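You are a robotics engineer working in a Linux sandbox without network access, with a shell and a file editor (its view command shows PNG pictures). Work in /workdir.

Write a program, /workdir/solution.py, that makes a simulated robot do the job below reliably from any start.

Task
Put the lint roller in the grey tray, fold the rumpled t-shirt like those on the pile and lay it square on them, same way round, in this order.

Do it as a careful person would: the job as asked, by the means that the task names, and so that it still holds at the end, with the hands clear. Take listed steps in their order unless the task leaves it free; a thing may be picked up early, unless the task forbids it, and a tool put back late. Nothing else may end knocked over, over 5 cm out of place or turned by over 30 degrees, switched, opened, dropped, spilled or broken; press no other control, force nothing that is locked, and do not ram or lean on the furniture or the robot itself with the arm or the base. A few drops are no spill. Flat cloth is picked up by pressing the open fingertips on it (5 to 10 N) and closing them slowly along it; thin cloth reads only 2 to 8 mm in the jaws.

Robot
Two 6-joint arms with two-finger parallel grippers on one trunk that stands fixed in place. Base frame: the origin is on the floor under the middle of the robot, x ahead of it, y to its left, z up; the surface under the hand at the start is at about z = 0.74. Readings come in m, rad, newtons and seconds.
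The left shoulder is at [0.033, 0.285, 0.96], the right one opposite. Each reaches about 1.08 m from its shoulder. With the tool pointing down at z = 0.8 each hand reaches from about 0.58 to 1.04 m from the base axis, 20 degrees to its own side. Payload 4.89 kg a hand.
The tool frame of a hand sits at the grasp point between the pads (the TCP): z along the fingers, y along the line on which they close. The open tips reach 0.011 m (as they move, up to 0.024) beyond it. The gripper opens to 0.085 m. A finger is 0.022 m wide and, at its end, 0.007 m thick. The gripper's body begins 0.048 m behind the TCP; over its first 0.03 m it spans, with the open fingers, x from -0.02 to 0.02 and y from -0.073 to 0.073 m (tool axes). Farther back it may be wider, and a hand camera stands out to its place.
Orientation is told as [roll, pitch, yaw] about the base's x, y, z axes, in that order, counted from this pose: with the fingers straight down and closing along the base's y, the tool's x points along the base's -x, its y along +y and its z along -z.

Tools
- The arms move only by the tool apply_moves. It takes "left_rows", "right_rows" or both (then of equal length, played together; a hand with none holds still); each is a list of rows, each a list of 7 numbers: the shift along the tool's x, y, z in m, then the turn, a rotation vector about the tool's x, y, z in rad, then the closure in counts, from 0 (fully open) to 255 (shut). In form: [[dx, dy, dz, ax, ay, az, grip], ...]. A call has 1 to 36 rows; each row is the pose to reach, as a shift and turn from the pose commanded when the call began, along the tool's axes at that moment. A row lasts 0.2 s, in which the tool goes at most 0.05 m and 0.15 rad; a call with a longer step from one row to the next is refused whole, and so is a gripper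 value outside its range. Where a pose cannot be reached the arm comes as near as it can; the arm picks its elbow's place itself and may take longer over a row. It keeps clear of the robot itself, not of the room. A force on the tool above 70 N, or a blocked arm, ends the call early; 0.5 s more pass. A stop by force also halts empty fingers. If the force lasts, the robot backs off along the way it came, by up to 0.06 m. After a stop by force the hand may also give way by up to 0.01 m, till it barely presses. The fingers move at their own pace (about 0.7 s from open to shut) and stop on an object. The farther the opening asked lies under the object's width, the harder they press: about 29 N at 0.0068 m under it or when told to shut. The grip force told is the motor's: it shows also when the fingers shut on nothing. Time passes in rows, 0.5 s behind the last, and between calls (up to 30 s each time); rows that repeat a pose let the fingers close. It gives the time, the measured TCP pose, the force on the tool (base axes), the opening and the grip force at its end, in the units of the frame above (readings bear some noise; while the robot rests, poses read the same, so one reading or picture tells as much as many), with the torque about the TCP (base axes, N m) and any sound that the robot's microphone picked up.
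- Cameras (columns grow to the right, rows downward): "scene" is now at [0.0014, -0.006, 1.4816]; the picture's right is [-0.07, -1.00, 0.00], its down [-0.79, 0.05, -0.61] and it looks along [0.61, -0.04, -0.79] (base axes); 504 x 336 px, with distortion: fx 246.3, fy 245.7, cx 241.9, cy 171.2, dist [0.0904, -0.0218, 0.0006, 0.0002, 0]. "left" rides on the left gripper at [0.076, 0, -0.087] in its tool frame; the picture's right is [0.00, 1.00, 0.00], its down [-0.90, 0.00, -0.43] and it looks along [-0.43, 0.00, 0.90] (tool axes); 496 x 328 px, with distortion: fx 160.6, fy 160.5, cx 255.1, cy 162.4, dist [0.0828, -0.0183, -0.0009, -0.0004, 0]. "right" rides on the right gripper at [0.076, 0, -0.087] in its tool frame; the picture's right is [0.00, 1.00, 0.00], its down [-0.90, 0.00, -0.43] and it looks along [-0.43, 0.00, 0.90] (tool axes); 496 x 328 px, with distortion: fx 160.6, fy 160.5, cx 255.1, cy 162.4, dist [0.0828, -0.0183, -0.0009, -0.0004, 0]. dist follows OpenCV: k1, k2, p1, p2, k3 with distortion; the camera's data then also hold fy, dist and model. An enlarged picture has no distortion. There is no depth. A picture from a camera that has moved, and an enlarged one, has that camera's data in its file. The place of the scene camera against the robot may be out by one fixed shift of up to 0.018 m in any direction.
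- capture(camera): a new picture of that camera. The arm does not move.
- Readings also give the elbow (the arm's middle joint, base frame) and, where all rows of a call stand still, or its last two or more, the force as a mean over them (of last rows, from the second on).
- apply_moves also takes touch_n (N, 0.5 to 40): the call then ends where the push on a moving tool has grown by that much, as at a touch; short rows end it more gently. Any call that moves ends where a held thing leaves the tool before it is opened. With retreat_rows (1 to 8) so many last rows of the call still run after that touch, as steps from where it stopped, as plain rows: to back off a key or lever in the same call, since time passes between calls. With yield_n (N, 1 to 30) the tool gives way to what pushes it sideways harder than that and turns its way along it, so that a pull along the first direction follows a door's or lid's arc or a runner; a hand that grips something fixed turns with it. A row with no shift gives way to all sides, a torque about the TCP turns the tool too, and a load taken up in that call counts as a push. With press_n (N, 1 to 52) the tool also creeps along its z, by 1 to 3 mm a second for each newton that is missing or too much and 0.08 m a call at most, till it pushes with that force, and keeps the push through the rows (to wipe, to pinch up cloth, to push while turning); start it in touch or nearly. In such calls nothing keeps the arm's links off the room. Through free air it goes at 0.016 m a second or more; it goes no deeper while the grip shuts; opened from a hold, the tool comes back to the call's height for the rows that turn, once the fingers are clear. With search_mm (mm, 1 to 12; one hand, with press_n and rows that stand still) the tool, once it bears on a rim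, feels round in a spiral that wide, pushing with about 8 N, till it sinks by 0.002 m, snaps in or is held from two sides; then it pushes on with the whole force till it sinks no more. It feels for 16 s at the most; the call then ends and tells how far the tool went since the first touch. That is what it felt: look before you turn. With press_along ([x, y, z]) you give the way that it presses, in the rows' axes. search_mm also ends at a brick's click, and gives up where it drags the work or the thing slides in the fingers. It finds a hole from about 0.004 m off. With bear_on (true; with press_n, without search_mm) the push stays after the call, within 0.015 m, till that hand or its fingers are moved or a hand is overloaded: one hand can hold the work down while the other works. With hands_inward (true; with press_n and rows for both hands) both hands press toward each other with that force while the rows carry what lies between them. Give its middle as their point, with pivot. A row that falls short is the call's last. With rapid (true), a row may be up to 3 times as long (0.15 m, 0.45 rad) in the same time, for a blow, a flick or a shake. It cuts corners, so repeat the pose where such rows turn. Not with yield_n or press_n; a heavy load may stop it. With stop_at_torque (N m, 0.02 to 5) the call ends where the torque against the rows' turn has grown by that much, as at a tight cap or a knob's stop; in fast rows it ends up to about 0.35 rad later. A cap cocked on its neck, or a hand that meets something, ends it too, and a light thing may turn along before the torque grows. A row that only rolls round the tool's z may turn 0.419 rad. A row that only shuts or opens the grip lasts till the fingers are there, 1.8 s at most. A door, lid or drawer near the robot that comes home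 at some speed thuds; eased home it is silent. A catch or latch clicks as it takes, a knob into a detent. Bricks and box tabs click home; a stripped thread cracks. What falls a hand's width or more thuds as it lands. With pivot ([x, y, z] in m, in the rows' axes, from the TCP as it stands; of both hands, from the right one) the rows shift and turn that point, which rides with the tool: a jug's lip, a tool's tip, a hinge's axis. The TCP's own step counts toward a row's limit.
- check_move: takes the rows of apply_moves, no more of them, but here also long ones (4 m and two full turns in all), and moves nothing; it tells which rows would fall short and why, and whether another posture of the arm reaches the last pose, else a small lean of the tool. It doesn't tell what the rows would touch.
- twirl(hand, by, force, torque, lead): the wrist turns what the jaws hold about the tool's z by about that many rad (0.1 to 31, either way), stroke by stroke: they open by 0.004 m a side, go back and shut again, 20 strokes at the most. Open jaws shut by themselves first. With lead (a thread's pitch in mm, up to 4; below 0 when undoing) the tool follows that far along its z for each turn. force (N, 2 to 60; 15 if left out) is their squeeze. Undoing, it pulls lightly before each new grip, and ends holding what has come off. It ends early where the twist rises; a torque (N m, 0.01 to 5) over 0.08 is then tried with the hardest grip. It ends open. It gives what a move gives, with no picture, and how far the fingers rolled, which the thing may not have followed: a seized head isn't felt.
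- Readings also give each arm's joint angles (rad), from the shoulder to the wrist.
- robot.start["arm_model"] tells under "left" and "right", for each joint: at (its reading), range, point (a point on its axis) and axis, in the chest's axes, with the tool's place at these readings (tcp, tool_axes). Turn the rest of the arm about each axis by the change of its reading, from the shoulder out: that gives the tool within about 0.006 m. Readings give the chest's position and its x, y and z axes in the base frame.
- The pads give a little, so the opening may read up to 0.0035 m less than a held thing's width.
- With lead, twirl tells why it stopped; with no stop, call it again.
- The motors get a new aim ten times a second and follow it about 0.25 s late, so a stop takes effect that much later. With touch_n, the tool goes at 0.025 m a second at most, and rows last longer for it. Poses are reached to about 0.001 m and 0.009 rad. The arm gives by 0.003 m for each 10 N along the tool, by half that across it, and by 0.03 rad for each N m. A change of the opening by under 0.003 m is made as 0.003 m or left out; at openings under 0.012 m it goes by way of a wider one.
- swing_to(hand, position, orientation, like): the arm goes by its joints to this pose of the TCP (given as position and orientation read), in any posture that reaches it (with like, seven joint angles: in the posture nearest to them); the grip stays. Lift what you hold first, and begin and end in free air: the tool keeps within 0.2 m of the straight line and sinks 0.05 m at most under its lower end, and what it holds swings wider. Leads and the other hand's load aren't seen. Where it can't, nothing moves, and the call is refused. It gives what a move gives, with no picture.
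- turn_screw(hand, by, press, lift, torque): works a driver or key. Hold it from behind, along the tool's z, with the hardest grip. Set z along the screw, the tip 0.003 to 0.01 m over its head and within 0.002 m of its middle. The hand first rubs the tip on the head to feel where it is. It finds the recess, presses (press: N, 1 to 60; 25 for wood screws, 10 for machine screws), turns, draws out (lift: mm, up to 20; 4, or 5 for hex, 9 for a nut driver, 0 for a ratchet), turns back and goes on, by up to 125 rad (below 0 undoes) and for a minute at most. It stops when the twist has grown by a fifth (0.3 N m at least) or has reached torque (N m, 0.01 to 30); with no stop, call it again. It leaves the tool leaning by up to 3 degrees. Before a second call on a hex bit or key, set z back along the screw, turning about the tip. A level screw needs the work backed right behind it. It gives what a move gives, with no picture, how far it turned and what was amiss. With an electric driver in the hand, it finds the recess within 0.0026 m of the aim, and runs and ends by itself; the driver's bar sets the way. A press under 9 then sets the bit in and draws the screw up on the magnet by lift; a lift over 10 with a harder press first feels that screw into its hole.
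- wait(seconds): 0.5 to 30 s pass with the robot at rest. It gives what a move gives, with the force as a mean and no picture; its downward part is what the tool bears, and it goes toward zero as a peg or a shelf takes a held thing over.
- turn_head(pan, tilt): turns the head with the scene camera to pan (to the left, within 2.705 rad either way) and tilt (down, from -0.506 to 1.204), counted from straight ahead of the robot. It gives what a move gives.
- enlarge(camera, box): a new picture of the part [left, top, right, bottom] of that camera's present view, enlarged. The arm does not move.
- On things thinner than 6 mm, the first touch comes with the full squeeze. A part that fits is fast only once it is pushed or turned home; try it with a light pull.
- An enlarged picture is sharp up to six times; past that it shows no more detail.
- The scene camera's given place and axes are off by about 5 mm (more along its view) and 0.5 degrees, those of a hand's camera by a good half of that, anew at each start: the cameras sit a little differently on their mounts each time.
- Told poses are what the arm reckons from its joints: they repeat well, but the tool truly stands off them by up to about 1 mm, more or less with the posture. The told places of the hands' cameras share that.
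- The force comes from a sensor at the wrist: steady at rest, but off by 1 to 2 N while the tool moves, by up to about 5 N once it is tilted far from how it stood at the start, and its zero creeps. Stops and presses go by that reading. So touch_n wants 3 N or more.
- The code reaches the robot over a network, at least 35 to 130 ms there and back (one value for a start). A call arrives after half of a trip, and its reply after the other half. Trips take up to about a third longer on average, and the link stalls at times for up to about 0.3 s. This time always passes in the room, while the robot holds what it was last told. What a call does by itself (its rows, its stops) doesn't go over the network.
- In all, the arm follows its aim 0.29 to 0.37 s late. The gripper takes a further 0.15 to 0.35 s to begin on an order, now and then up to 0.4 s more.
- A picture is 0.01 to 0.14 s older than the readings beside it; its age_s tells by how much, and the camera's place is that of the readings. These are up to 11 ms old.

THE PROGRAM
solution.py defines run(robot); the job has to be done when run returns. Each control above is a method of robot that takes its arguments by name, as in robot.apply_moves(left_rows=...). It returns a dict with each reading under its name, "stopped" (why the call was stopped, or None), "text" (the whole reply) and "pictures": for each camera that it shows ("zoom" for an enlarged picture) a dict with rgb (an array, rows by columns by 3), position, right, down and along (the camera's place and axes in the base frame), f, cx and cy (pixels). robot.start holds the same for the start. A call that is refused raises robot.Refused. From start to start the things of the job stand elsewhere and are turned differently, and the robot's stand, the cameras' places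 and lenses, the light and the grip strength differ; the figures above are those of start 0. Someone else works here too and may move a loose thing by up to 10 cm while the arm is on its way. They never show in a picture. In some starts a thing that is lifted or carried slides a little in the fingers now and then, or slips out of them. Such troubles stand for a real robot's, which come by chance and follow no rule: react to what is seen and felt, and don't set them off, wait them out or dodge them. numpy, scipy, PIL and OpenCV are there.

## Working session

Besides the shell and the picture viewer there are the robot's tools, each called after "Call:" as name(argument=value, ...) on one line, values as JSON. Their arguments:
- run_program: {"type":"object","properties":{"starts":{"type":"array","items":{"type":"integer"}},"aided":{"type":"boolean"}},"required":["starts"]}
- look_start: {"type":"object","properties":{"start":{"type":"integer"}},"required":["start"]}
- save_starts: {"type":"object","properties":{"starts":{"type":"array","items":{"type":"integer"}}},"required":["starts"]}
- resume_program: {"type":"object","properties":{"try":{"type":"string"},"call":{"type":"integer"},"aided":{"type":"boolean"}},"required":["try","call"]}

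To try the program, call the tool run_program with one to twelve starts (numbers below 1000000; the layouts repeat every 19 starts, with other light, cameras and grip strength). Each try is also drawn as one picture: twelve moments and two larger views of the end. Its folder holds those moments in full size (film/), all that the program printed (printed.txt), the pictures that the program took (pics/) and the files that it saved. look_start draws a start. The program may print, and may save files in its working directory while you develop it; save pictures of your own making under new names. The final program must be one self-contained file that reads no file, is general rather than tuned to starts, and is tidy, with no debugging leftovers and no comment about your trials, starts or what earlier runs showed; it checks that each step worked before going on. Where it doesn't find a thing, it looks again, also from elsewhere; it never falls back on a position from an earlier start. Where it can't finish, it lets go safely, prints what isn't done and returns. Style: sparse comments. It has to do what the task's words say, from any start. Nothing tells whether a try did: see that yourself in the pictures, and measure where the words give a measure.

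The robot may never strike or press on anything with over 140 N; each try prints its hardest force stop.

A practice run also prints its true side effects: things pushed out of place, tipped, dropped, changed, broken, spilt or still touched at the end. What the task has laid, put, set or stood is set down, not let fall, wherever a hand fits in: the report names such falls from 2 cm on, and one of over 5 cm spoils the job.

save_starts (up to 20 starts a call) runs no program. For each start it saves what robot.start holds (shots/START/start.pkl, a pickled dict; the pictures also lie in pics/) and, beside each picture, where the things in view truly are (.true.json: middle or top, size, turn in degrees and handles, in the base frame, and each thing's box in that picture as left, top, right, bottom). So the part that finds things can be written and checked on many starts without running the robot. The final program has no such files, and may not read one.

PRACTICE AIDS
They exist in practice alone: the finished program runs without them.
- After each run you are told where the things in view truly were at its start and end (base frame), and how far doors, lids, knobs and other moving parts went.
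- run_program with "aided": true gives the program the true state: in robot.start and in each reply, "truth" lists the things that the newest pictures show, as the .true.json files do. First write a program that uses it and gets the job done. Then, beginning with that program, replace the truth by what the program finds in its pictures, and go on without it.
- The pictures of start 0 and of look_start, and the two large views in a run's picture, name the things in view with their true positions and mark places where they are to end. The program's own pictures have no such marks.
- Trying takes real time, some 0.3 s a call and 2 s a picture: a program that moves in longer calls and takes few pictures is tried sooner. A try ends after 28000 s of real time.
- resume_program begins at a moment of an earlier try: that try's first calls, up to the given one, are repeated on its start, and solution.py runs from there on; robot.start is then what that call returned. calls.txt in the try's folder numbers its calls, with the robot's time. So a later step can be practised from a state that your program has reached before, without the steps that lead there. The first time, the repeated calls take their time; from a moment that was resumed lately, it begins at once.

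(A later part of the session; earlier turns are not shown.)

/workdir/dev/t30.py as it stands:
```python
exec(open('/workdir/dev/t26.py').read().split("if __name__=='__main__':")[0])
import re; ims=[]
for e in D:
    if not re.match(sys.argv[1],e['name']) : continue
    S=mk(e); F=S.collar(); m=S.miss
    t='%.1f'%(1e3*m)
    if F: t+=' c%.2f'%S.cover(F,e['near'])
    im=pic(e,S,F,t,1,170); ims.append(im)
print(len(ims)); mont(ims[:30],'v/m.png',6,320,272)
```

View /workdir/v/m.png

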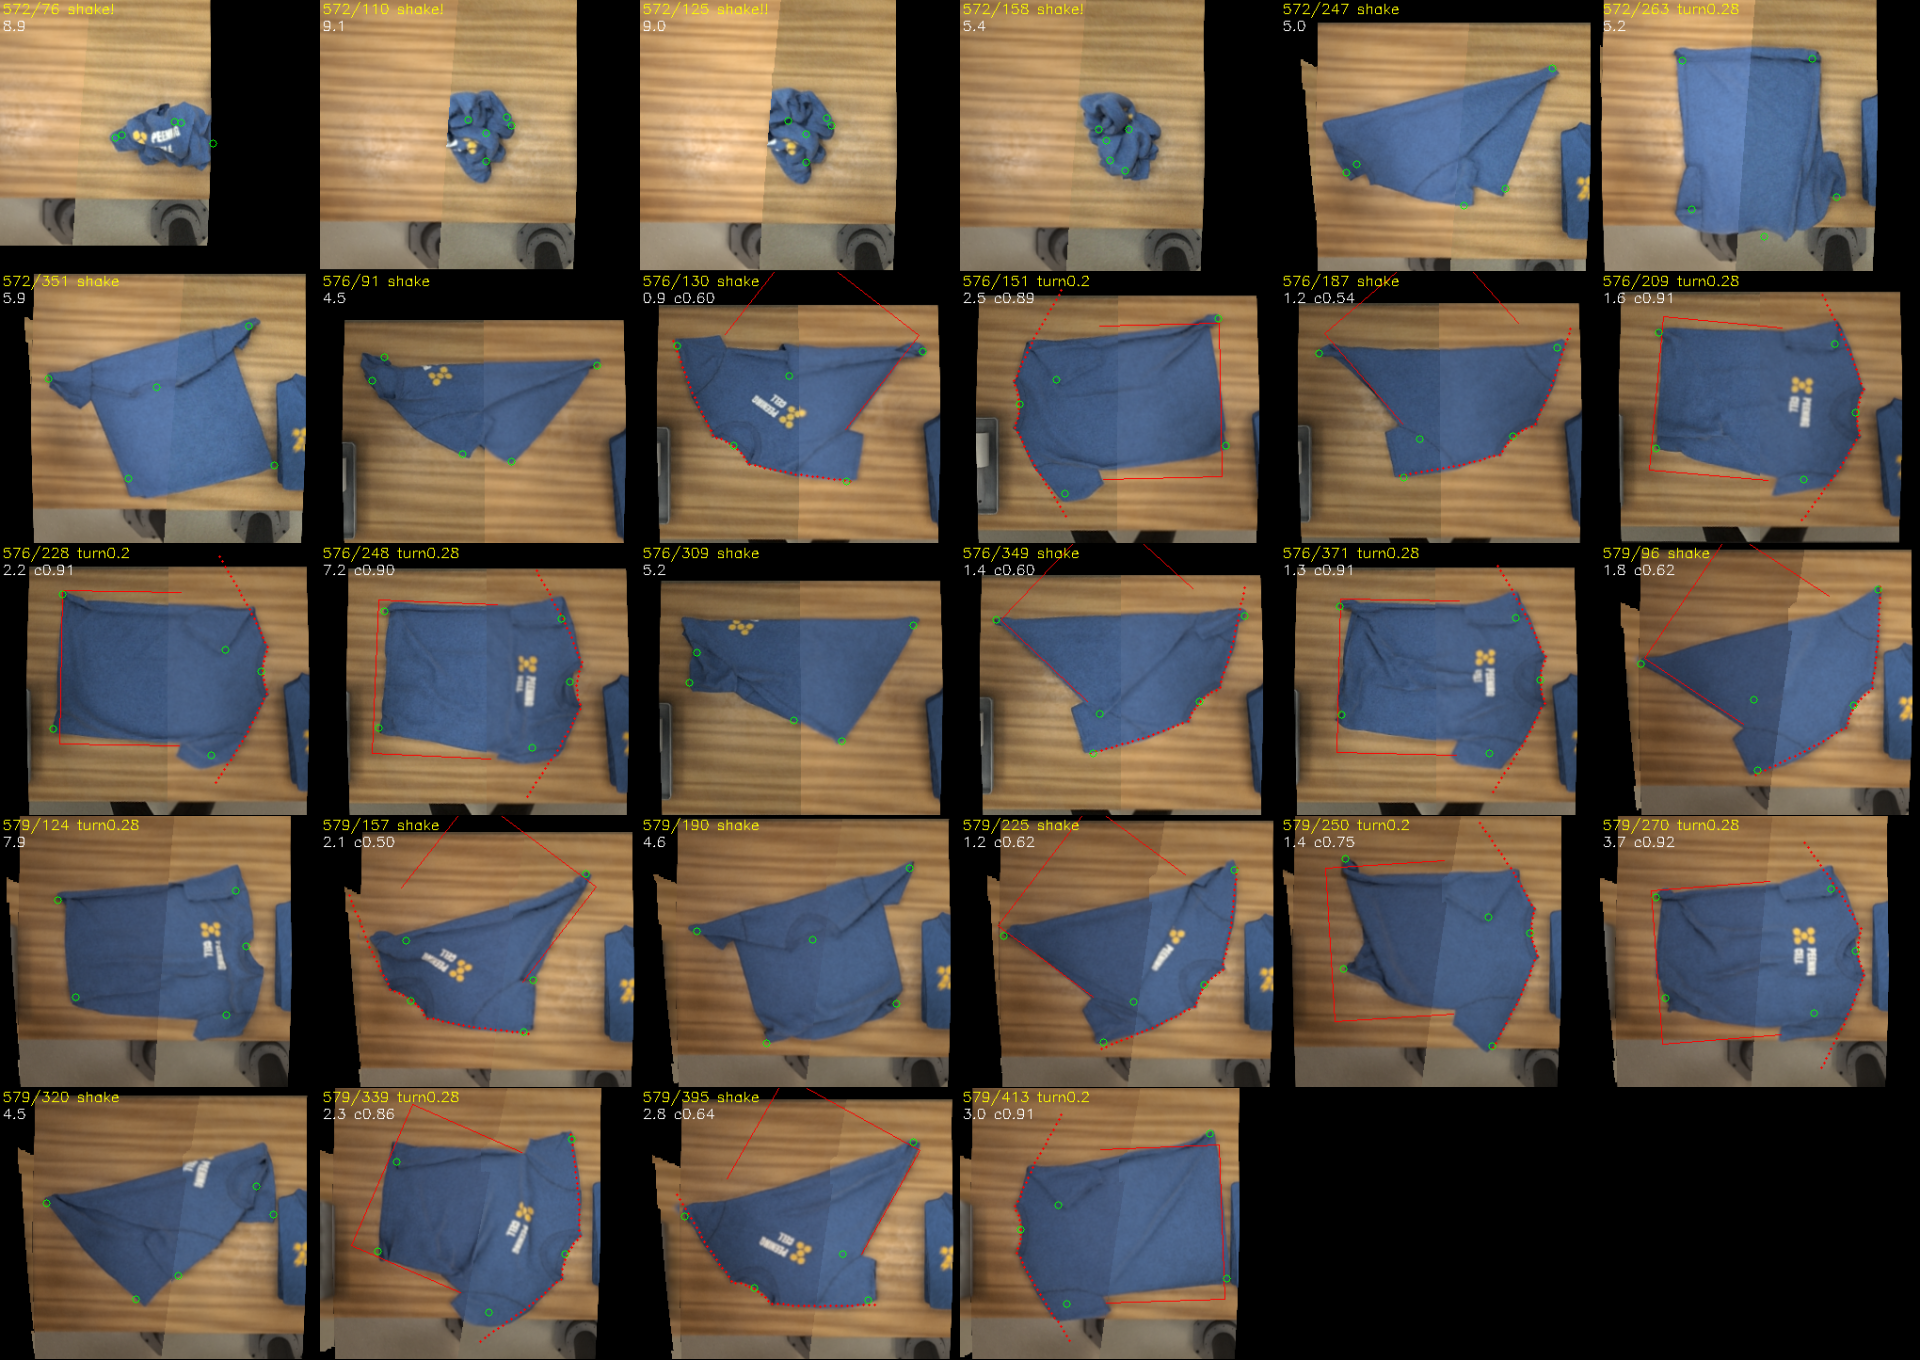

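```bash
cd /workdir && awk '/^76 |^74 /,/^110 /' runs/022_start572/log.txt | cut -c1-210 | head -70; ls runs/022_start572/*top.png | head -20; grep -E "^# (pile|tray|push)" runs/022_start572/log.txt | cut -c1-150
```

```text
74 apply6 r1279 t127.2 L[0.624 0.579 1.160] F[0.2 0.3 0.2] o85.1 R[0.586 0.158 1.161] F[0.5 -0.3 1.0] o85.1 
# truth [[[0.621 0.230 0.742] [0.661 0.041 0.743] [0.594 -0.063 0.799] [0.612 0.249 0.741]] [0.664 0.060 0.767] 0.150 0.858]
# state None [0.006 True] False 0
77 apply6 r1285 t130.0 R[0.449 -0.450 1.140] F[0.2 -0.3 0.7] o85.1 
78 apply6 r1287 t132.0 L[0.536 -0.014 0.934] F[0.6 0.5 -0.1] o49.6 
79 apply3 r1294 t133.3 L[0.536 -0.015 0.811] F[0.1 0.1 0.0] o50.1 
80 apply10 r1347 t136.3 L[0.537 -0.014 0.765] F[-0.2 0.1 3.1] o50.1 stopped in row 10 (left hand): the force on the tool changed by as much as was asked; the commanded 
81 apply1 r1366 t137.3 L[0.536 -0.015 0.765] F[1.7 1.5 5.8] o50.4 
82 apply6 r1423 t140.1 L[0.535 -0.015 0.770] F[0.9 0.8 1.6] o8.1 
# pinch {left:[[0.536 -0.015] 5.900 2.245 8.100 21.2 1.700]}
83 apply1 r1442 t141.0 L[0.535 -0.015 0.782] F[0.3 0.2 -0.8] o7.6 
84 apply3 r1471 t142.3 L[0.536 -0.015 0.822] F[0.5 0.1 -0.6] o7.6 
# hold {left:[7.600 21.1]}
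85 apply20 r1622 t147.0 L[0.615 0.063 1.579] F[0.9 -0.3 -1.0] o7.6 R[0.450 -0.450 1.140] F[-0.1 0.4 0.8] o85.1 
# hold {left:[7.600 19.5]}
# hang [0.615 0.063 1.579] [[[0.734 0.059 1.108] [0.690 0.030 1.356] [0.616 -0.011 1.418] [0.589 0.047 1.099]] [0.738 0.071 1.302]]
86 apply12 r1717 t151.0 L[0.616 0.496 1.206] F[0.0 0.4 -1.0] o7.3 R[0.644 0.057 1.070] F[-0.1 0.3 0.9] o85.1 
# hold {left:[7.300 19]}
# truth [[[0.697 0.487 0.742] [0.674 0.477 0.945] [0.597 0.432 1.008] [0.564 0.474 0.741]] [0.689 0.557 0.900] 0.090 1.228]
88 apply3 r1771 t153.9 L[0.616 0.498 1.155] F[-0.2 0.0 -1.1] o7.3 R[0.644 0.058 1.069] F[0.1 0.6 1.2] o85.1 
# hold {left:[7.300 18.9]}
# truth [[[0.697 0.488 0.742] [0.673 0.488 0.893] [0.597 0.439 0.956] [0.564 0.475 0.741]] [0.701 0.562 0.851] 0.090 1.177]
90 apply3 r1819 t156.1 L[0.615 0.498 1.105] F[0.2 0.1 -0.9] o7.3 R[0.644 0.057 1.069] F[-0.1 0.2 0.2] o85.1 
# hold {left:[7.300 18.6]}
# truth [[[0.697 0.488 0.742] [0.676 0.482 0.844] [0.597 0.439 0.906] [0.564 0.475 0.741]] [0.694 0.555 0.799] 0.090 1.127]
92 apply3 r1865 t158.2 L[0.616 0.498 1.055] F[0.3 0.0 -0.5] o7.3 R[0.644 0.058 1.069] F[0.4 -0.1 1.0] o85.1 
# TROUBLE the lower end of the shirt could not be taken
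93 apply1 r1897 t159.7 L[0.616 0.498 1.085] F[0.5 0.1 -1.5] o7.3 R[0.644 0.058 1.099] F[-0.1 -0.3 0.7] o50.4 
94 apply14 r1950 t163.3 R[0.450 -0.450 1.140] F[0.1 -0.8 0.6] o85.1 
95 apply17 r2022 t167.6 L[0.616 0.058 1.579] F[1.3 -0.5 -1.7] o6.7 R[0.450 -0.450 1.140] F[0.1 0.1 0.5] o85.1 
# hold {left:[6.700 17.8]}
# hang [0.615 0.057 1.580] [[[0.719 0.098 1.109] [0.687 0.045 1.349] [0.619 -0.008 1.413] [0.617 0.064 1.096]] [0.724 0.112 1.297]]
96 apply14 r2096 t172.0 L[0.616 0.496 1.206] F[0.4 0.4 -1.6] o6.7 R[0.644 0.056 1.070] F[0.2 0.5 0.4] o85.1 
# hold {left:[6.700 18]}
# truth [[[0.685 0.474 0.742] [0.668 0.479 0.939] [0.601 0.428 1.003] [0.588 0.473 0.741]] [0.697 0.571 0.898] 0.090 1.225]
98 apply3 r2129 t174.4 L[0.615 0.497 1.155] F[0.6 -0.2 -0.7] o6.7 R[0.644 0.057 1.070] F[0.3 0.4 1.1] o85.1 
# hold {left:[6.700 17.5]}
# truth [[[0.685 0.473 0.742] [0.669 0.487 0.888] [0.602 0.432 0.952] [0.588 0.473 0.741]] [0.699 0.575 0.849] 0.090 1.175]
100 apply3 r2153 t175.9 L[0.616 0.497 1.105] F[0.6 0.1 -0.8] o6.7 R[0.643 0.057 1.070] F[-0.4 0.5 1.0] o85.1 
# hold {left:[6.700 17.4]}
# truth [[[0.686 0.472 0.742] [0.671 0.483 0.839] [0.604 0.432 0.902] [0.589 0.473 0.741]] [0.688 0.567 0.795] 0.090 1.125]
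102 apply3 r2178 t177.4 L[0.616 0.497 1.055] F[-0.1 0.0 -0.5] o6.7 R[0.644 0.057 1.070] F[0.1 0.0 1.0] o85.1 
# TROUBLE the lower end of the shirt could not be taken
103 apply1 r2200 t178.9 L[0.616 0.498 1.085] F[0.7 -0.1 -1.2] o6.7 R[0.644 0.057 1.099] F[0.2 0.2 0.6] o50.1 
104 apply14 r2253 t182.6 R[0.449 -0.450 1.141] F[0.9 0.0 0.9] o85.1 
105 apply15 r2315 t186.3 L[0.615 0.237 1.579] F[1.3 0.2 -1.3] o6.7 R[0.450 -0.450 1.141] F[-0.1 -0.3 0.2] o85.1 
# hold {left:[6.700 17.2]}
106 apply18 r2399 t190.8 L[0.717 0.238 0.860] F[0.1 0.1 0.4] o6.7 
107 apply4 r2441 t192.9 L[0.717 0.238 0.990] F[0.7 -0.3 -0.7] o50.7 R[0.450 -0.450 1.141] F[-0.1 -0.2 0.2] o50.4 
108 apply6 r2457 t195.0 L[0.622 0.580 1.159] F[0.3 0.1 -0.5] o84.8 R[0.584 0.160 1.159] F[0.3 -0.5 0.8] o85.1 
# truth [[[0.701 0.235 0.741] [0.753 0.168 0.742] [0.725 0.154 0.757] [0.611 0.235 0.741]] [0.745 0.292 0.759] 0.120 0.883]
# state None [0.009 False] False 0
111 apply6 r2463 t197.8 R[0.450 -0.450 1.137] F[0.9 -0.6 0.0] o85.1 
112 apply4 r2466 t200.3 L[0.825 0.324 0.932] F[0.4 0.1 0.0] o50.1 
113 apply3 r2479 t202.4 L[0.824 0.322 0.810] F[0.8 0.4 -0.2] o50.1 
114 apply10 r2523 t205.2 L[0.824 0.323 0.760] F[-0.2 0.4 1.3] o50.1 
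115 apply1 r2542 t206.1 L[0.824 0.323 0.760] F[-0.6 0.4 4.0] o50.1 
116 apply1 r2560 t207.0 L[0.825 0.323 0.759] F[-1.2 0.6 6.2] o50.4 
117 apply6 r2605 t209.7 L[0.824 0.323 0.764] F[0.6 0.0 -0.1] o3.6 
# pinch {left:[[0.825 0.323] 6.200 -3.690 3.600 0.000 -0.100]}
118 apply1 r2625 t211.2 L[0.824 0.323 0.764] F[0.7 -0.1 -0.2] o0.0 
# tightened {left:[0.300 0.000 28.7]}
119 apply1 r2639 t212.2 L[0.824 0.322 0.775] F[0.3 0.4 -0.5] o0.0 
120 apply3 r2654 t213.5 L[0.824 0.323 0.816] F[0.0 -0.1 -0.6] o0.0 
# hold {left:[0.000 29.1]}
# TROUBLE the left hand does not hold the shirt
121 apply1 r2657 t215.0 L[0.824 0.322 0.845] F[0.4 0.3 -0.4] o50.4 R[0.450 -0.450 1.167] F[-0.1 -0.2 0.4] o50.4 
122 apply4 r2659 t216.6 L[0.825 0.322 0.988] F[0.7 -0.1 -0.8] o50.4 R[0.450 -0.450 1.167] F[0.0 0.1 0.0] o50.4 
123 apply6 r2663 t219.3 L[0.625 0.577 1.161] F[0.3 0.4 -0.6] o85.1 R[0.585 0.159 1.157] F[0.3 0.5 1.2] o85.1 
# truth [[[0.701 0.235 0.741] [0.753 0.168 0.742] [0.728 0.154 0.758] [0.611 0.235 0.741]] [0.745 0.292 0.759] 0.120 0.883]
runs/022_start572/d040_top.png
runs/022_start572/d050_top.png
runs/022_start572/d076_top.png
runs/022_start572/d087_top.png
runs/022_start572/d089_top.png
runs/022_start572/d091_top.png
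runs/022_start572/d097_top.png
runs/022_start572/d099_top.png
runs/022_start572/d101_top.png
runs/022_start572/d110_top.png
runs/022_start572/d125_top.png
runs/022_start572/d135_top.png
runs/022_start572/d137_top.png
runs/022_start572/d139_top.png
runs/022_start572/d145_top.png
runs/022_start572/d147_top.png
runs/022_start572/d149_top.png
runs/022_start572/d158_top.png
runs/022_start572/d168_top.png
runs/022_start572/d190_top.png
# pile [0.669 -0.165] 0.349 0.272 1.333 0.779 [-0.018 0.028] 74.8 [[[0.672 -0.168 0.769] -88] [[0.689 -0.162 0.749] -91]]
# tray [[0.635 0.683] 0.297 0.150 0.000] None
# tray [[0.635 0.678] 0.297 0.153 0.000] [[0.705 0.678] 0.105 0.045 0.000]
# tray gap 0.004
# tray [[0.637 0.870] 0.300 0.141 0.000] [[0.705 0.868] 0.105 0.045 0.000]
# push 0.036 -0.023 0.000 0.085
# pile [0.673 -0.208] 0.349 0.278 2.217 0.779 [-0.018 0.031] 75.2 [[[0.675 -0.208 0.769] -87] [[0.691 -0.201 0.749] -90]]
# push 0.043 -0.056 0.000 0.085
# pile [0.669 -0.162] 0.349 0.270 3.729 0.779 [-0.018 0.030] 74.96 [[[0.671 -0.163 0.769] -86] [[0.685 -0.162 0.749] -88]]
# tray [[0.635 0.872] 0.297 0.138 0.000] [[0.705 0.868] 0.105 0.045 0.000]
# tray gap 0.004
# tray [[0.637 0.671] 0.300 0.150 0.000] [[0.705 0.669] 0.105 0.045 0.000]
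```

```bash
cd /workdir && grep -E "^# (state|turn|truth|pinch|OUT)" runs/022_start571/log.txt | cut -c1-200 | head -24; awk '/^165 /,/^174 /' runs/022_start571/log.txt | cut -c1-160; python3 dev/t30.py '571/(89|127|175)|199/|204/|191/'
```

```text
# truth [[[0.601 -0.076 0.742] [0.731 -0.124 0.741] [0.630 -0.203 0.743] [0.673 -0.052 0.741]] [0.865 -0.174 0.749] 0.130 0.880]
# state None [0.013 False] False 0
# pinch {right:[[0.618 -0.083] 7.100 0.125 6.400 7.000 0.500]}
# truth [[[0.742 -0.337 1.180] [0.744 -0.316 0.756] [0.781 -0.009 0.754] [0.742 -0.370 1.108]] [0.766 -0.297 0.791] 0.140 1.199]
# pinch {left:[[0.788 -0.014] 5.100 -1.015 5.100 5.400 -0.200]}
# truth [[[0.835 -0.007 0.742] [0.713 0.169 0.766] [0.768 0.294 1.207] [0.812 -0.016 0.752]] [0.704 0.240 0.848] 0.160 1.215]
# pinch {right:[[0.829 -0.016] 9.000 -2.380 4.800 6.300 0.300]}
# truth [[[0.563 -0.354 0.742] [0.569 0.129 0.751] [1.080 0.240 0.750] [1.076 -0.465 0.753]] [0.949 -0.107 0.746] 0.780 0.770]
# state None [0.007 False] False 0
# pinch {left:[[0.606 0.103] 6.800 -1.905 4.800 2.500 -0.600]}
# truth [[[0.701 0.293 0.775] [0.750 0.276 1.192] [0.741 0.230 0.748] [0.884 -0.007 0.747]] [0.776 0.051 0.746] 0.150 1.212]
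# pinch {right:[[0.859 -0.011] 5.200 -2.625 5.100 4.700 0.100]}
# truth [[[0.771 -0.081 0.756] [1.067 0.277 0.749] [0.636 0.057 0.746] [1.077 -0.476 0.741]] [0.734 -0.307 0.742] 0.660 0.768]
# state [[0.720 -0.310] -142.4 0.647] [0.002 True] False 0
# turn 0.200 [-0.005 -0.001] [-0.004 -0.012]
# pinch {right:[[0.662 -0.110] 8.500 -1.435 4.800 5.700 0.100], left:[[1.087 0.262] 0.800 -6.000 3.200 2.500 1.400]}
# truth [[[0.783 0.072 0.742] [0.847 -0.080 0.753] [0.708 -0.319 1.038] [0.775 -0.205 0.741]] [0.763 -0.404 0.999] 0.180 1.196]
# pinch {left:[[0.777 0.056] 6.000 -2.520 3.500 24.8 -0.400]}
# truth [[[1.089 0.272 0.742] [0.728 -0.014 0.742] [1.004 -0.369 0.760] [0.687 -0.099 0.743]] [0.904 -0.414 0.742] 0.570 0.775]
# state [[0.893 -0.426] -127 0.444] [0.004 False] False 0
# turn 0.280 [-0.016 -0.007] [0.010 0.030]
# OUT turn_over the shirt cannot be reached there
# OUT shake_out the shirt cannot be reached there
# truth [[[1.089 0.272 0.742] [0.728 -0.014 0.742] [1.004 -0.369 0.760] [0.687 -0.099 0.743]] [0.904 -0.414 0.742] 0.570 0.775]
165 apply1 r3912 t295.9 L[0.642 0.252 1.280] F[-0.7 -1.9 -1.0] o3.5 R[0.642 -0.480 1.280] F[0.3 1.3 -0.6] o3.8 
# taut 0.733 1.250 24.9 3.200
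166 apply1 r3920 t296.8 L[0.642 0.257 1.280] F[-0.7 -1.7 -0.9] o3.5 R[0.642 -0.485 1.280] F[-0.6 0.9 -1.1] o3.8 
# taut 0.742 0.950 24.8 3.400
167 apply1 r3930 t297.7 L[0.642 0.263 1.280] F[-0.4 -1.9 -0.7] o3.5 R[0.642 -0.491 1.280] F[-0.5 1.7 -0.7] o3.8 
# taut 0.755 1.450 25 3.100
168 apply1 r3940 t298.6 L[0.642 0.267 1.280] F[-0.3 -2.3 -0.5] o3.5 R[0.642 -0.495 1.280] F[-0.2 1.7 -1.1] o3.8 
# taut 0.763 1.650 25 3.700
169 apply1 r3949 t299.4 L[0.642 0.271 1.280] F[-0.5 -2.4 0.0] o3.5 R[0.642 -0.499 1.280] F[-0.3 2.2 -1.0] o3.8 
# taut 0.771 1.950 24.7 3.700
171 apply25 r4035 t305.3 L[1.050 0.260 0.779] F[-0.2 -0.3 0.7] o3.5 R[1.049 -0.485 0.778] F[-0.3 -1.0 0.9] o3.8 
# hold {left:[3.500 24.3], right:[3.800 3.100]}
172 apply9 r4068 t307.9 L[1.081 0.260 0.879] F[0.7 0.5 0.6] o30.4 R[1.081 -0.485 0.879] F[-0.4 -0.5 0.5] o30.4 
173 apply4 r4073 t310.4 L[0.764 0.096 1.160] F[-0.7 -0.2 0.1] o84.8 R[0.801 -0.324 1.159] F[-0.3 -0.7 0.6] o85.1 
# truth [[[1.089 0.272 0.742] [0.728 -0.014 0.742] [1.004 -0.369 0.760] [0.687 -0.099 0.743]] [0.904 -0.414 0.742] 0.570 0.775]
# state [[0.893 -0.426] -127 0.444] [0.004 False] False 0
# turn 0.280 [-0.016 -0.007] [0.010 0.030]
# OUT turn_over the shirt cannot be reached there
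176 apply6 r4078 t313.1 R[0.451 -0.754 1.139] F[0.0 -0.4 -0.3] o85.1 
# OUT shake_out the shirt cannot be reached there
177 apply6 r4081 t315.9 L[0.764 0.097 1.159] F[-0.5 -0.3 0.4] o84.8 R[0.799 -0.325 1.162] F[-0.4 0.0 -0.1] o85.1 
# truth [[[1.089 0.272 0.742] [0.728 -0.014 0.742] [1.004 -0.369 0.760] [0.687 -0.099 0.743]] [0.904 -0.414 0.742] 0.570 0.775]
# state [[0.894 -0.426] -127.2 0.441] [0.003 False] False 0
# turn 0.280 [-0.017 -0.007] [0.008 0.030]
# OUT turn_over the shirt cannot be reached there
180 apply6 r4088 t318.6 R[0.449 -0.755 1.138] F[-0.2 0.4 0.0] o85.1 
# OUT shake_out the shirt cannot be reached there
181 apply6 r4091 t321.5 L[0.761 0.096 1.161] F[0.2 -0.1 0.0] o84.8 R[0.802 -0.324 1.157] F[-0.7 0.2 -0.2] o85.1 
# truth [[[1.089 0.272 0.742] [0.728 -0.014 0.742] [1.004 -0.369 0.760] [0.687 -0.099 0.743]] [0.904 -0.414 0.742] 0.570 0.775]
# state [[0.894 -0.426] -127.2 0.438] [0.004 False] False 0
# turn 0.280 [-0.017 -0.007] [0.005 0.030]
# OUT turn_over the shirt cannot be reached there
184 apply6 r4096 t325.0 R[0.450 -0.753 1.139] F[-0.3 0.1 -0.4] o85.1 
# OUT shake_out the shirt cannot be reached there
185 apply6 r4099 t327.9 L[0.760 0.095 1.161] F[-0.4 0.1 0.4] o84.8 R[0.800 -0.325 1.159] F[0.0 0.6 0.0] o85.1 
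# truth [[[1.089 0.272 0.742] [0.728 -0.014 0.742] [1.004 -0.369 0.760] [0.687 -0.099 0.743]] [0.904 -0.414 0.742] 0.570 0.775]
# state [[0.895 -0.427] -126.9 0.438] [0.004 False] False 0
# turn 0.280 [-0.016 -0.007] [0.006 0.030]
# OUT turn_over the shirt cannot be reached there
188 apply6 r4105 t331.4 R[0.449 -0.753 1.140] F[0.0 -0.5 -0.3] o85.1 
# OUT shake_out the shirt cannot be reached there
189 apply6 r4108 t333.3 L[0.762 0.096 1.161] F[-0.7 -0.6 0.6] o84.8 R[0.800 -0.322 1.160] F[-0.1 0.2 0.4] o85.1 
# truth [[[1.089 0.272 0.742] [0.728 -0.014 0.742] [1.004 -0.369 0.760] [0.687 -0.099 0.743]] [0.904 -0.414 0.742] 0.570 0.775]
# state [[0.894 -0.426] -127.1 0.441] [0.003 False] False 0
# turn 0.280 [-0.017 -0.007] [0.005 0.030]
# OUT turn_over the shirt cannot be reached there
192 apply6 r4114 t336.8 R[0.449 -0.754 1.137] F[0.3 -0.6 -0.3] o85.1 
# OUT shake_out the shirt cannot be reached there
193 apply6 r4116 t339.0 L[0.762 0.095 1.160] F[-0.8 -0.6 0.1] o84.8 R[0.799 -0.323 1.158] F[0.2 -0.6 -0.4] o85.1 
# truth [[[1.089 0.272 0.742] [0.728 -0.014 0.742] [1.004 -0.369 0.760] [0.687 -0.099 0.743]] [0.904 -0.414 0.742] 0.570 0.775]
# state [[0.895 -0.426] -127 0.438] [0.004 False] False 0
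# turn 0.280 [-0.017 -0.007] [0.006 0.030]
# OUT turn_over the shirt cannot be reached there
196 apply6 r4121 t341.8 R[0.449 -0.753 1.138] F[-0.2 -0.4 0.3] o85.1 
# OUT shake_out the shirt cannot be reached there
197 apply6 r4124 t343.8 L[0.762 0.097 1.160] F[-0.6 -0.1 -0.1] o84.8 R[0.799 -0.321 1.157] F[-0.6 0.1 -0.5] o85.1 
# truth [[[1.089 0.272 0.742] [0.728 -0.014 0.742] [1.004 -0.369 0.760] [0.687 -0.099 0.743]] [0.904 -0.414 0.742] 0.570 0.775]
# state [[0.894 -0.426] -127.1 0.444] [0.003 False] False 0
# turn 0.280 [-0.016 -0.007] [0.006 0.030]
# OUT turn_over the shirt cannot be reached there
200 apply6 r4129 t346.5 R[0.451 -0.756 1.137] F[0.0 -0.2 -0.5] o85.1 
# OUT shake_out the shirt cannot be reached there
201 apply6 r4132 t349.4 L[0.762 0.095 1.160] F[-0.4 -0.3 -0.2] o84.8 R[0.802 -0.326 1.160] F[0.0 -0.4 -0.3] o85.1 
# truth [[[1.089 0.272 0.742] [0.728 -0.014 0.742] [1.004 -0.369 0.760] [0.687 -0.099 0.743]] [0.904 -0.414 0.742] 0.570 0.775]
# state [[0.894 -0.426] -127 0.441] [0.004 False] False 0
# turn 0.280 [-0.016 -0.007] [0.006 0.030]
# OUT turn_over the shirt cannot be reached there
204 apply6 r4137 t352.8 R[0.451 -0.754 1.137] F[-0.6 -0.5 -0.2] o85.1 
# OUT shake_out the shirt cannot be reached there
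205 apply6 r4141 t355.1 L[0.762 0.096 1.160] F[-0.2 -0.7 -0.3] o84.8 R[0.800 -0.324 1.160] F[-0.2 -0.2 -0.1] o85.1 
# truth [[[1.089 0.272 0.742] [0.728 -0.014 0.742] [1.004 -0.369 0.760] [0.687 -0.099 0.743]] [0.904 -0.414 0.742] 0.570 0.775]
# state [[0.894 -0.426] -127 0.444] [0.004 False] False 0
# turn 0.280 [-0.016 -0.007] [0.006 0.030]
# OUT turn_over the shirt cannot be reached there
208 apply6 r4145 t357.8 R[0.449 -0.753 1.140] F[-0.2 -0.1 -0.3] o85.1 
# OUT shake_out the shirt cannot be reached there
209 apply6 r4148 t359.8 L[0.763 0.097 1.160] F[-0.5 0.1 -0.3] o84.8 R[0.800 -0.322 1.159] F[0.5 0.4 -0.7] o85.1 
# truth [[[1.089 0.272 0.742] [0.728 -0.014 0.742] [1.004 -0.369 0.760] [0.687 -0.099 0.743]] [0.904 -0.414 0.742] 0.570 0.775]
# state [[0.893 -0.426] -127.2 0.441] [0.004 False] False 0
# turn 0.280 [-0.016 -0.007] [0.005 0.031]
# OUT turn_over the shirt cannot be reached there
212 apply6 r4153 t362.6 R[0.450 -0.757 1.137] F[0.0 -0.5 -0.3] o85.1 
# OUT shake_out the shirt cannot be reached there
213 apply6 r4158 t364.8 L[0.763 0.096 1.160] F[-1.0 -0.7 0.6] o84.8 R[0.801 -0.323 1.157] F[0.0 -0.3 -0.2] o85.1 
# truth [[[1.089 0.272 0.742] [0.728 -0.014 0.742] [1.004 -0.369 0.760] [0.687 -0.099 0.743]] [0.904 -0.414 0.742] 0.570 0.775]
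# state [[0.894 -0.426] -127 0.444] [0.003 False] False 0
# turn 0.280 [-0.016 -0.007] [0.006 0.030]
# OUT turn_over the shirt cannot be reached there
216 apply6 r4163 t367.6 R[0.452 -0.756 1.137] F[-0.2 -0.1 -0.5] o85.1 
# OUT shake_out the shirt cannot be reached there
217 apply6 r4166 t369.6 L[0.763 0.096 1.160] F[-0.2 -0.5 0.9] o84.8 R[0.801 -0.323 1.157] F[-0.1 -0.7 -0.5] o85.1 
# truth [[[1.089 0.272 0.742] [0.728 -0.014 0.742] [1.004 -0.369 0.760] [0.687 -0.099 0.743]] [0.904 -0.414 0.742] 0.570 0.775]
# state [[0.893 -0.426] -127.1 0.444] [0.003 False] False 0
# turn 0.280 [-0.016 -0.007] [0.006 0.030]
# OUT turn_over the shirt cannot be reached there
220 apply6 r4172 t372.4 R[0.449 -0.754 1.138] F[-0.3 -0.3 0.0] o85.1 
# OUT shake_out the shirt cannot be reached there
221 apply6 r4176 t375.2 L[0.762 0.096 1.160] F[-0.3 -0.6 0.1] o84.8 R[0.801 -0.326 1.157] F[0.0 -0.2 -0.1] o85.1 
# truth [[[1.089 0.272 0.742] [0.728 -0.014 0.742] [1.004 -0.369 0.760] [0.687 -0.099 0.743]] [0.904 -0.414 0.742] 0.570 0.775]
# state [[0.897 -0.428] -126.7 0.438] [0.004 False] False 0
# turn 0.280 [-0.015 -0.006] [0.007 0.031]
# OUT turn_over the shirt cannot be reached there
224 apply6 r4182 t378.6 R[0.453 -0.755 1.137] F[-0.3 -0.6 -0.4] o85.1 
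# OUT shake_out the shirt cannot be reached there
225 apply6 r4185 t380.7 L[0.763 0.096 1.159] F[-0.6 -0.7 -0.2] o84.8 R[0.801 -0.325 1.161] F[-0.2 -0.4 -0.1] o85.1 
# truth [[[1.089 0.272 0.742] [0.728 -0.014 0.742] [1.004 -0.369 0.760] [0.687 -0.099 0.743]] [0.904 -0.414 0.742] 0.570 0.775]
# state [[0.894 -0.426] -127.1 0.444] [0.004 False] False 0
# turn 0.280 [-0.017 -0.007] [0.006 0.030]
# OUT turn_over the shirt cannot be reached there
228 apply6 r4190 t383.5 R[0.449 -0.754 1.139] F[0.3 0.2 -0.7] o85.1 
# OUT shake_out the shirt cannot be reached there
229 apply6 r4193 t385.7 L[0.762 0.096 1.161] F[-0.4 -0.6 0.0] o84.8 R[0.800 -0.324 1.162] F[-0.5 -0.5 -0.5] o85.1 
# truth [[[1.089 0.272 0.742] [0.728 -0.014 0.742] [1.004 -0.369 0.760] [0.687 -0.099 0.743]] [0.904 -0.414 0.742] 0.570 0.775]
# state [[0.894 -0.426] -127.1 0.438] [0.004 False] False 0
# turn 0.280 [-0.016 -0.007] [0.011 0.027]
# OUT turn_over the shirt cannot be reached there
232 apply6 r4198 t388.3 R[0.449 -0.754 1.143] F[-0.8 -0.1 0.0] o85.1 
# OUT shake_out the shirt cannot be reached there
233 apply6 r4201 t390.3 L[0.762 0.097 1.160] F[-0.5 -0.2 0.0] o84.8 R[0.800 -0.322 1.153] F[-0.2 -0.3 -0.5] o85.1 
# truth [[[1.089 0.272 0.742] [0.728 -0.014 0.742] [1.004 -0.369 0.760] [0.687 -0.099 0.743]] [0.904 -0.414 0.742] 0.570 0.775]
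# state [[0.894 -0.426] -127 0.444] [0.004 False] False 0
# turn 0.280 [-0.016 -0.007] [0.007 0.030]
# OUT turn_over the shirt cannot be reached there
236 apply6 r4207 t393.3 R[0.448 -0.755 1.138] F[-0.5 -0.1 0.0] o85.1 
# OUT shake_out the shirt cannot be reached there
237 apply6 r4210 t396.0 L[0.761 0.096 1.161] F[-0.4 -0.5 -0.3] o84.8 R[0.799 -0.325 1.159] F[-0.4 -0.1 -0.6] o85.1 
# truth [[[1.089 0.272 0.742] [0.728 -0.014 0.742] [1.004 -0.369 0.760] [0.687 -0.099 0.743]] [0.904 -0.414 0.742] 0.570 0.775]
# state [[0.894 -0.426] -127.1 0.438] [0.003 False] False 0
# turn 0.280 [-0.017 -0.007] [0.005 0.030]
# OUT turn_over the shirt cannot be reached there
240 apply6 r4216 t399.7 R[0.450 -0.754 1.139] F[-0.3 -0.7 -0.1] o85.1 
# OUT shake_out the shirt cannot be reached there
241 apply6 r4219 t401.7 L[0.762 0.096 1.161] F[-0.5 -0.4 0.2] o84.8 R[0.799 -0.322 1.156] F[0.0 -0.3 0.4] o85.1 
# truth [[[1.089 0.272 0.742] [0.728 -0.014 0.742] [1.004 -0.369 0.760] [0.687 -0.099 0.743]] [0.904 -0.414 0.742] 0.570 0.775]
# state [[0.893 -0.426] -127.1 0.444] [0.003 False] False 0
# turn 0.280 [-0.016 -0.007] [0.006 0.030]
# OUT turn_over the shirt cannot be reached there
244 apply6 r4224 t404.4 R[0.449 -0.755 1.141] F[0.2 0.5 -0.2] o85.1 
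# OUT shake_out the shirt cannot be reached there
245 apply6 r4227 t406.5 L[0.762 0.096 1.161] F[-0.1 -0.6 0.3] o84.8 R[0.800 -0.325 1.161] F[-1.2 -1.0 -0.7] o85.1 
# truth [[[1.089 0.272 0.742] [0.728 -0.014 0.742] [1.004 -0.369 0.760] [0.687 -0.099 0.743]] [0.904 -0.414 0.742] 0.570 0.775]
# state [[0.894 -0.427] -127 0.444] [0.004 False] False 0
# turn 0.280 [-0.016 -0.007] [0.007 0.030]
# OUT turn_over the shirt cannot be reached there
248 apply6 r4232 t409.2 R[0.449 -0.755 1.140] F[0.1 0.1 0.4] o85.1 
# OUT shake_out the shirt cannot be reached there
249 apply6 r4235 t412.1 L[0.762 0.097 1.161] F[-0.5 -0.6 -0.1] o84.8 R[0.800 -0.325 1.162] F[0.0 -0.4 -0.4] o85.1 
# truth [[[1.089 0.272 0.742] [0.728 -0.014 0.742] [1.004 -0.369 0.760] [0.687 -0.099 0.743]] [0.904 -0.414 0.742] 0.570 0.775]
# state [[0.894 -0.426] -127 0.444] [0.004 False] False 0
# turn 0.280 [-0.016 -0.007] [0.006 0.030]
# OUT turn_over the shirt cannot be reached there
252 apply6 r4241 t415.7 R[0.450 -0.755 1.141] F[0.2 -0.1 -0.5] o85.1 
# OUT shake_out the shirt cannot be reached there
253 apply6 r4244 t417.7 L[0.763 0.097 1.161] F[-0.8 0.0 0.5] o84.8 R[0.801 -0.323 1.160] F[0.1 0.0 -0.6] o85.1 
# truth [[[1.089 0.272 0.742] [0.728 -0.014 0.742] [1.004 -0.369 0.760] [0.687 -0.099 0.743]] [0.904 -0.414 0.742] 0.570 0.775]
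# state [[0.894 -0.426] -127 0.444] [0.004 False] False 0
# turn 0.280 [-0.016 -0.007] [-0.002 0.024]
# OUT turn_over the shirt cannot be reached there
256 apply6 r4249 t420.3 R[0.450 -0.755 1.141] F[-0.1 0.5 -0.4] o85.1 
# OUT shake_out the shirt cannot be reached there
257 apply6 r4252 t423.1 L[0.762 0.097 1.161] F[-1.0 -0.6 0.6] o84.8 R[0.800 -0.326 1.162] F[-0.3 -0.3 -0.1] o85.1 
# truth [[[1.089 0.272 0.742] [0.728 -0.014 0.742] [1.004 -0.369 0.760] [0.687 -0.099 0.743]] [0.904 -0.414 0.742] 0.570 0.775]
# state [[0.893 -0.426] -127.1 0.444] [0.004 False] False 0
# turn 0.280 [-0.016 -0.007] [0.012 0.027]
# OUT turn_over the shirt cannot be reached there
260 apply6 r4257 t426.5 R[0.451 -0.752 1.141] F[0.0 -0.4 -0.6] o85.1 
# OUT shake_out the shirt cannot be reached there
261 apply6 r4260 t429.2 L[0.762 0.095 1.160] F[-0.6 -0.1 0.0] o84.8 R[0.800 -0.324 1.160] F[0.0 0.0 -0.4] o85.1 
# truth [[[1.089 0.272 0.742] [0.728 -0.014 0.742] [1.004 -0.369 0.760] [0.687 -0.099 0.743]] [0.904 -0.414 0.742] 0.570 0.775]
# state [[0.894 -0.426] -127.1 0.444] [0.004 False] False 0
# turn 0.280 [-0.016 -0.007] [0.009 0.030]
# OUT turn_over the shirt cannot be reached there
264 apply6 r4266 t431.9 R[0.449 -0.753 1.142] F[-0.1 0.3 -0.1] o85.1 
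# OUT shake_out the shirt cannot be reached there
265 apply6 r4268 t434.0 L[0.763 0.096 1.159] F[0.0 -0.2 -0.2] o84.8 R[0.801 -0.323 1.153] F[0.2 -0.2 -0.5] o85.1 
# truth [[[1.089 0.272 0.742] [0.728 -0.014 0.742] [1.004 -0.369 0.760] [0.687 -0.099 0.743]] [0.904 -0.414 0.742] 0.570 0.775]
# state [[0.893 -0.426] -127.1 0.444] [0.004 False] False 0
# turn 0.280 [-0.016 -0.007] [0.006 0.030]
# OUT turn_over the shirt cannot be reached there
268 apply6 r4273 t436.6 R[0.450 -0.754 1.139] F[0.4 0.2 -0.6] o85.1 
# OUT shake_out the shirt cannot be reached there
269 apply6 r4276 t439.4 L[0.762 0.095 1.160] F[-0.2 -0.4 0.2] o84.8 R[0.800 -0.326 1.160] F[-0.4 -0.2 -0.3] o85.1 
# truth [[[1.089 0.272 0.742] [0.728 -0.014 0.742] [1.004 -0.369 0.760] [0.687 -0.099 0.743]] [0.904 -0.414 0.742] 0.570 0.775]
# state [[0.894 -0.426] -127.2 0.441] [0.004 False] False 0
# turn 0.280 [-0.017 -0.007] [0.005 0.030]
# OUT turn_over the shirt cannot be reached there
272 apply6 r4281 t442.3 R[0.450 -0.755 1.138] F[0.0 -0.2 -0.6] o85.1 
# OUT shake_out the shirt cannot be reached there
273 apply6 r4285 t445.2 L[0.763 0.096 1.161] F[-0.5 -0.6 -0.4] o84.8 R[0.803 -0.325 1.157] F[-0.4 0.0 -0.3] o85.1 
# truth [[[1.089 0.272 0.742] [0.728 -0.014 0.742] [1.004 -0.369 0.760] [0.687 -0.099 0.743]] [0.904 -0.414 0.742] 0.570 0.775]
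# state [[0.893 -0.426] -127.1 0.444] [0.004 False] False 0
# turn 0.280 [-0.016 -0.007] [0.006 0.030]
# OUT turn_over the shirt cannot be reached there
276 apply6 r4290 t448.7 R[0.451 -0.754 1.137] F[-0.4 -0.2 -0.6] o85.1 
# OUT shake_out the shirt cannot be reached there
277 apply6 r4293 t450.7 L[0.763 0.098 1.160] F[0.2 -0.1 -0.3] o84.8 R[0.801 -0.322 1.159] F[0.1 -0.5 -1.0] o85.1 
# truth [[[1.089 0.272 0.742] [0.728 -0.014 0.742] [1.004 -0.369 0.760] [0.687 -0.099 0.743]] [0.904 -0.414 0.742] 0.570 0.775]
# state [[0.893 -0.427] -127.2 0.444] [0.003 False] False 0
# turn 0.280 [-0.016 -0.007] [0.005 0.031]
# OUT turn_over the shirt cannot be reached there
280 apply6 r4298 t454.2 R[0.452 -0.756 1.139] F[0.0 0.0 -0.8] o85.1 
# OUT shake_out the shirt cannot be reached there
# NOT DONE the shirt is not folded on the pile Traceback (most recent call last):
  File "solution.py", line 1664, in attempt
    step()
    ~~~~^^
  File "solution.py", line 1627, in fold_shirt
    raise Trouble('the shirt does not come to lie neatly on the pile')
<run_path>.Trouble: the shirt does not come to lie neatly on the pile

281 apply1 r4300 t456.5 L[0.762 0.096 1.190] F[-0.4 -0.1 0.1] o49.9 R[0.450 -0.757 1.169] F[0.4 0.3 -0.5] o49.9 
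282 apply2 r4302 t457.6 L[0.762 0.096 1.190] F[-0.7 -0.3 0.0] o49.9 R[0.450 -0.757 1.169] F[0.0 0.1 -0.6] o49.9 
283 apply2 r4303 t458.7 L[0.762 0.096 1.190] F[-0.2 -0.3 0.1] o49.9 R[0.450 -0.757 1.169] F[-0.1 0.3 -0.3] o49.9 
284 apply2 r4304 t459.8 L[0.762 0.096 1.190] F[-0.5 -0.3 0.3] o49.9 R[0.450 -0.757 1.169] F[0.3 0.2 -0.8] o49.9 
285 apply1 r4305 t461.3 R[0.448 -0.755 1.140] F[-0.5 -0.2 -0.2] o85.1 
286 apply6 r4308 t463.2 L[0.793 0.334 1.061] F[-0.9 -1.1 0.2] o85.1 
# tray [[0.783 0.333] 0.303 0.135 0.000] [[0.845 0.331] 0.105 0.045 0.000]
288 apply4 r4311 t464.8 L[0.753 0.398 0.802] F[-0.9 -0.5 0.0] o29.4 
289 apply6 r4313 t466.7 L[0.753 0.398 0.777] F[-0.7 -0.5 0.7] o29.4 
290 apply1 r4315 t468.3 L[0.753 0.398 0.777] F[0.4 -1.3 0.6] o3.8 
# tray gap 0.004
291 apply10 r4330 t471.0 L[0.753 0.209 0.777] F[-1.4 4.0 3.1] o3.8 
292 apply4 r4336 t473.3 L[0.753 0.209 0.896] F[-0.5 -0.1 -0.4] o25.0 
293 apply2 r4338 t475.0 L[0.793 0.145 1.060] F[-0.3 -0.7 0.2] o84.8 
# tray [[0.783 0.148] 0.303 0.135 0.000] [[0.847 0.150] 0.108 0.045 0.000]
295 apply4 r4342 t477.5 L[0.451 0.450 1.141] F[-0.7 -0.5 0.1] o84.8 R[0.450 -0.754 1.140] F[0.1 -0.5 -0.5] o85.1 
# end real 4342 cpu 23.45
16
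```

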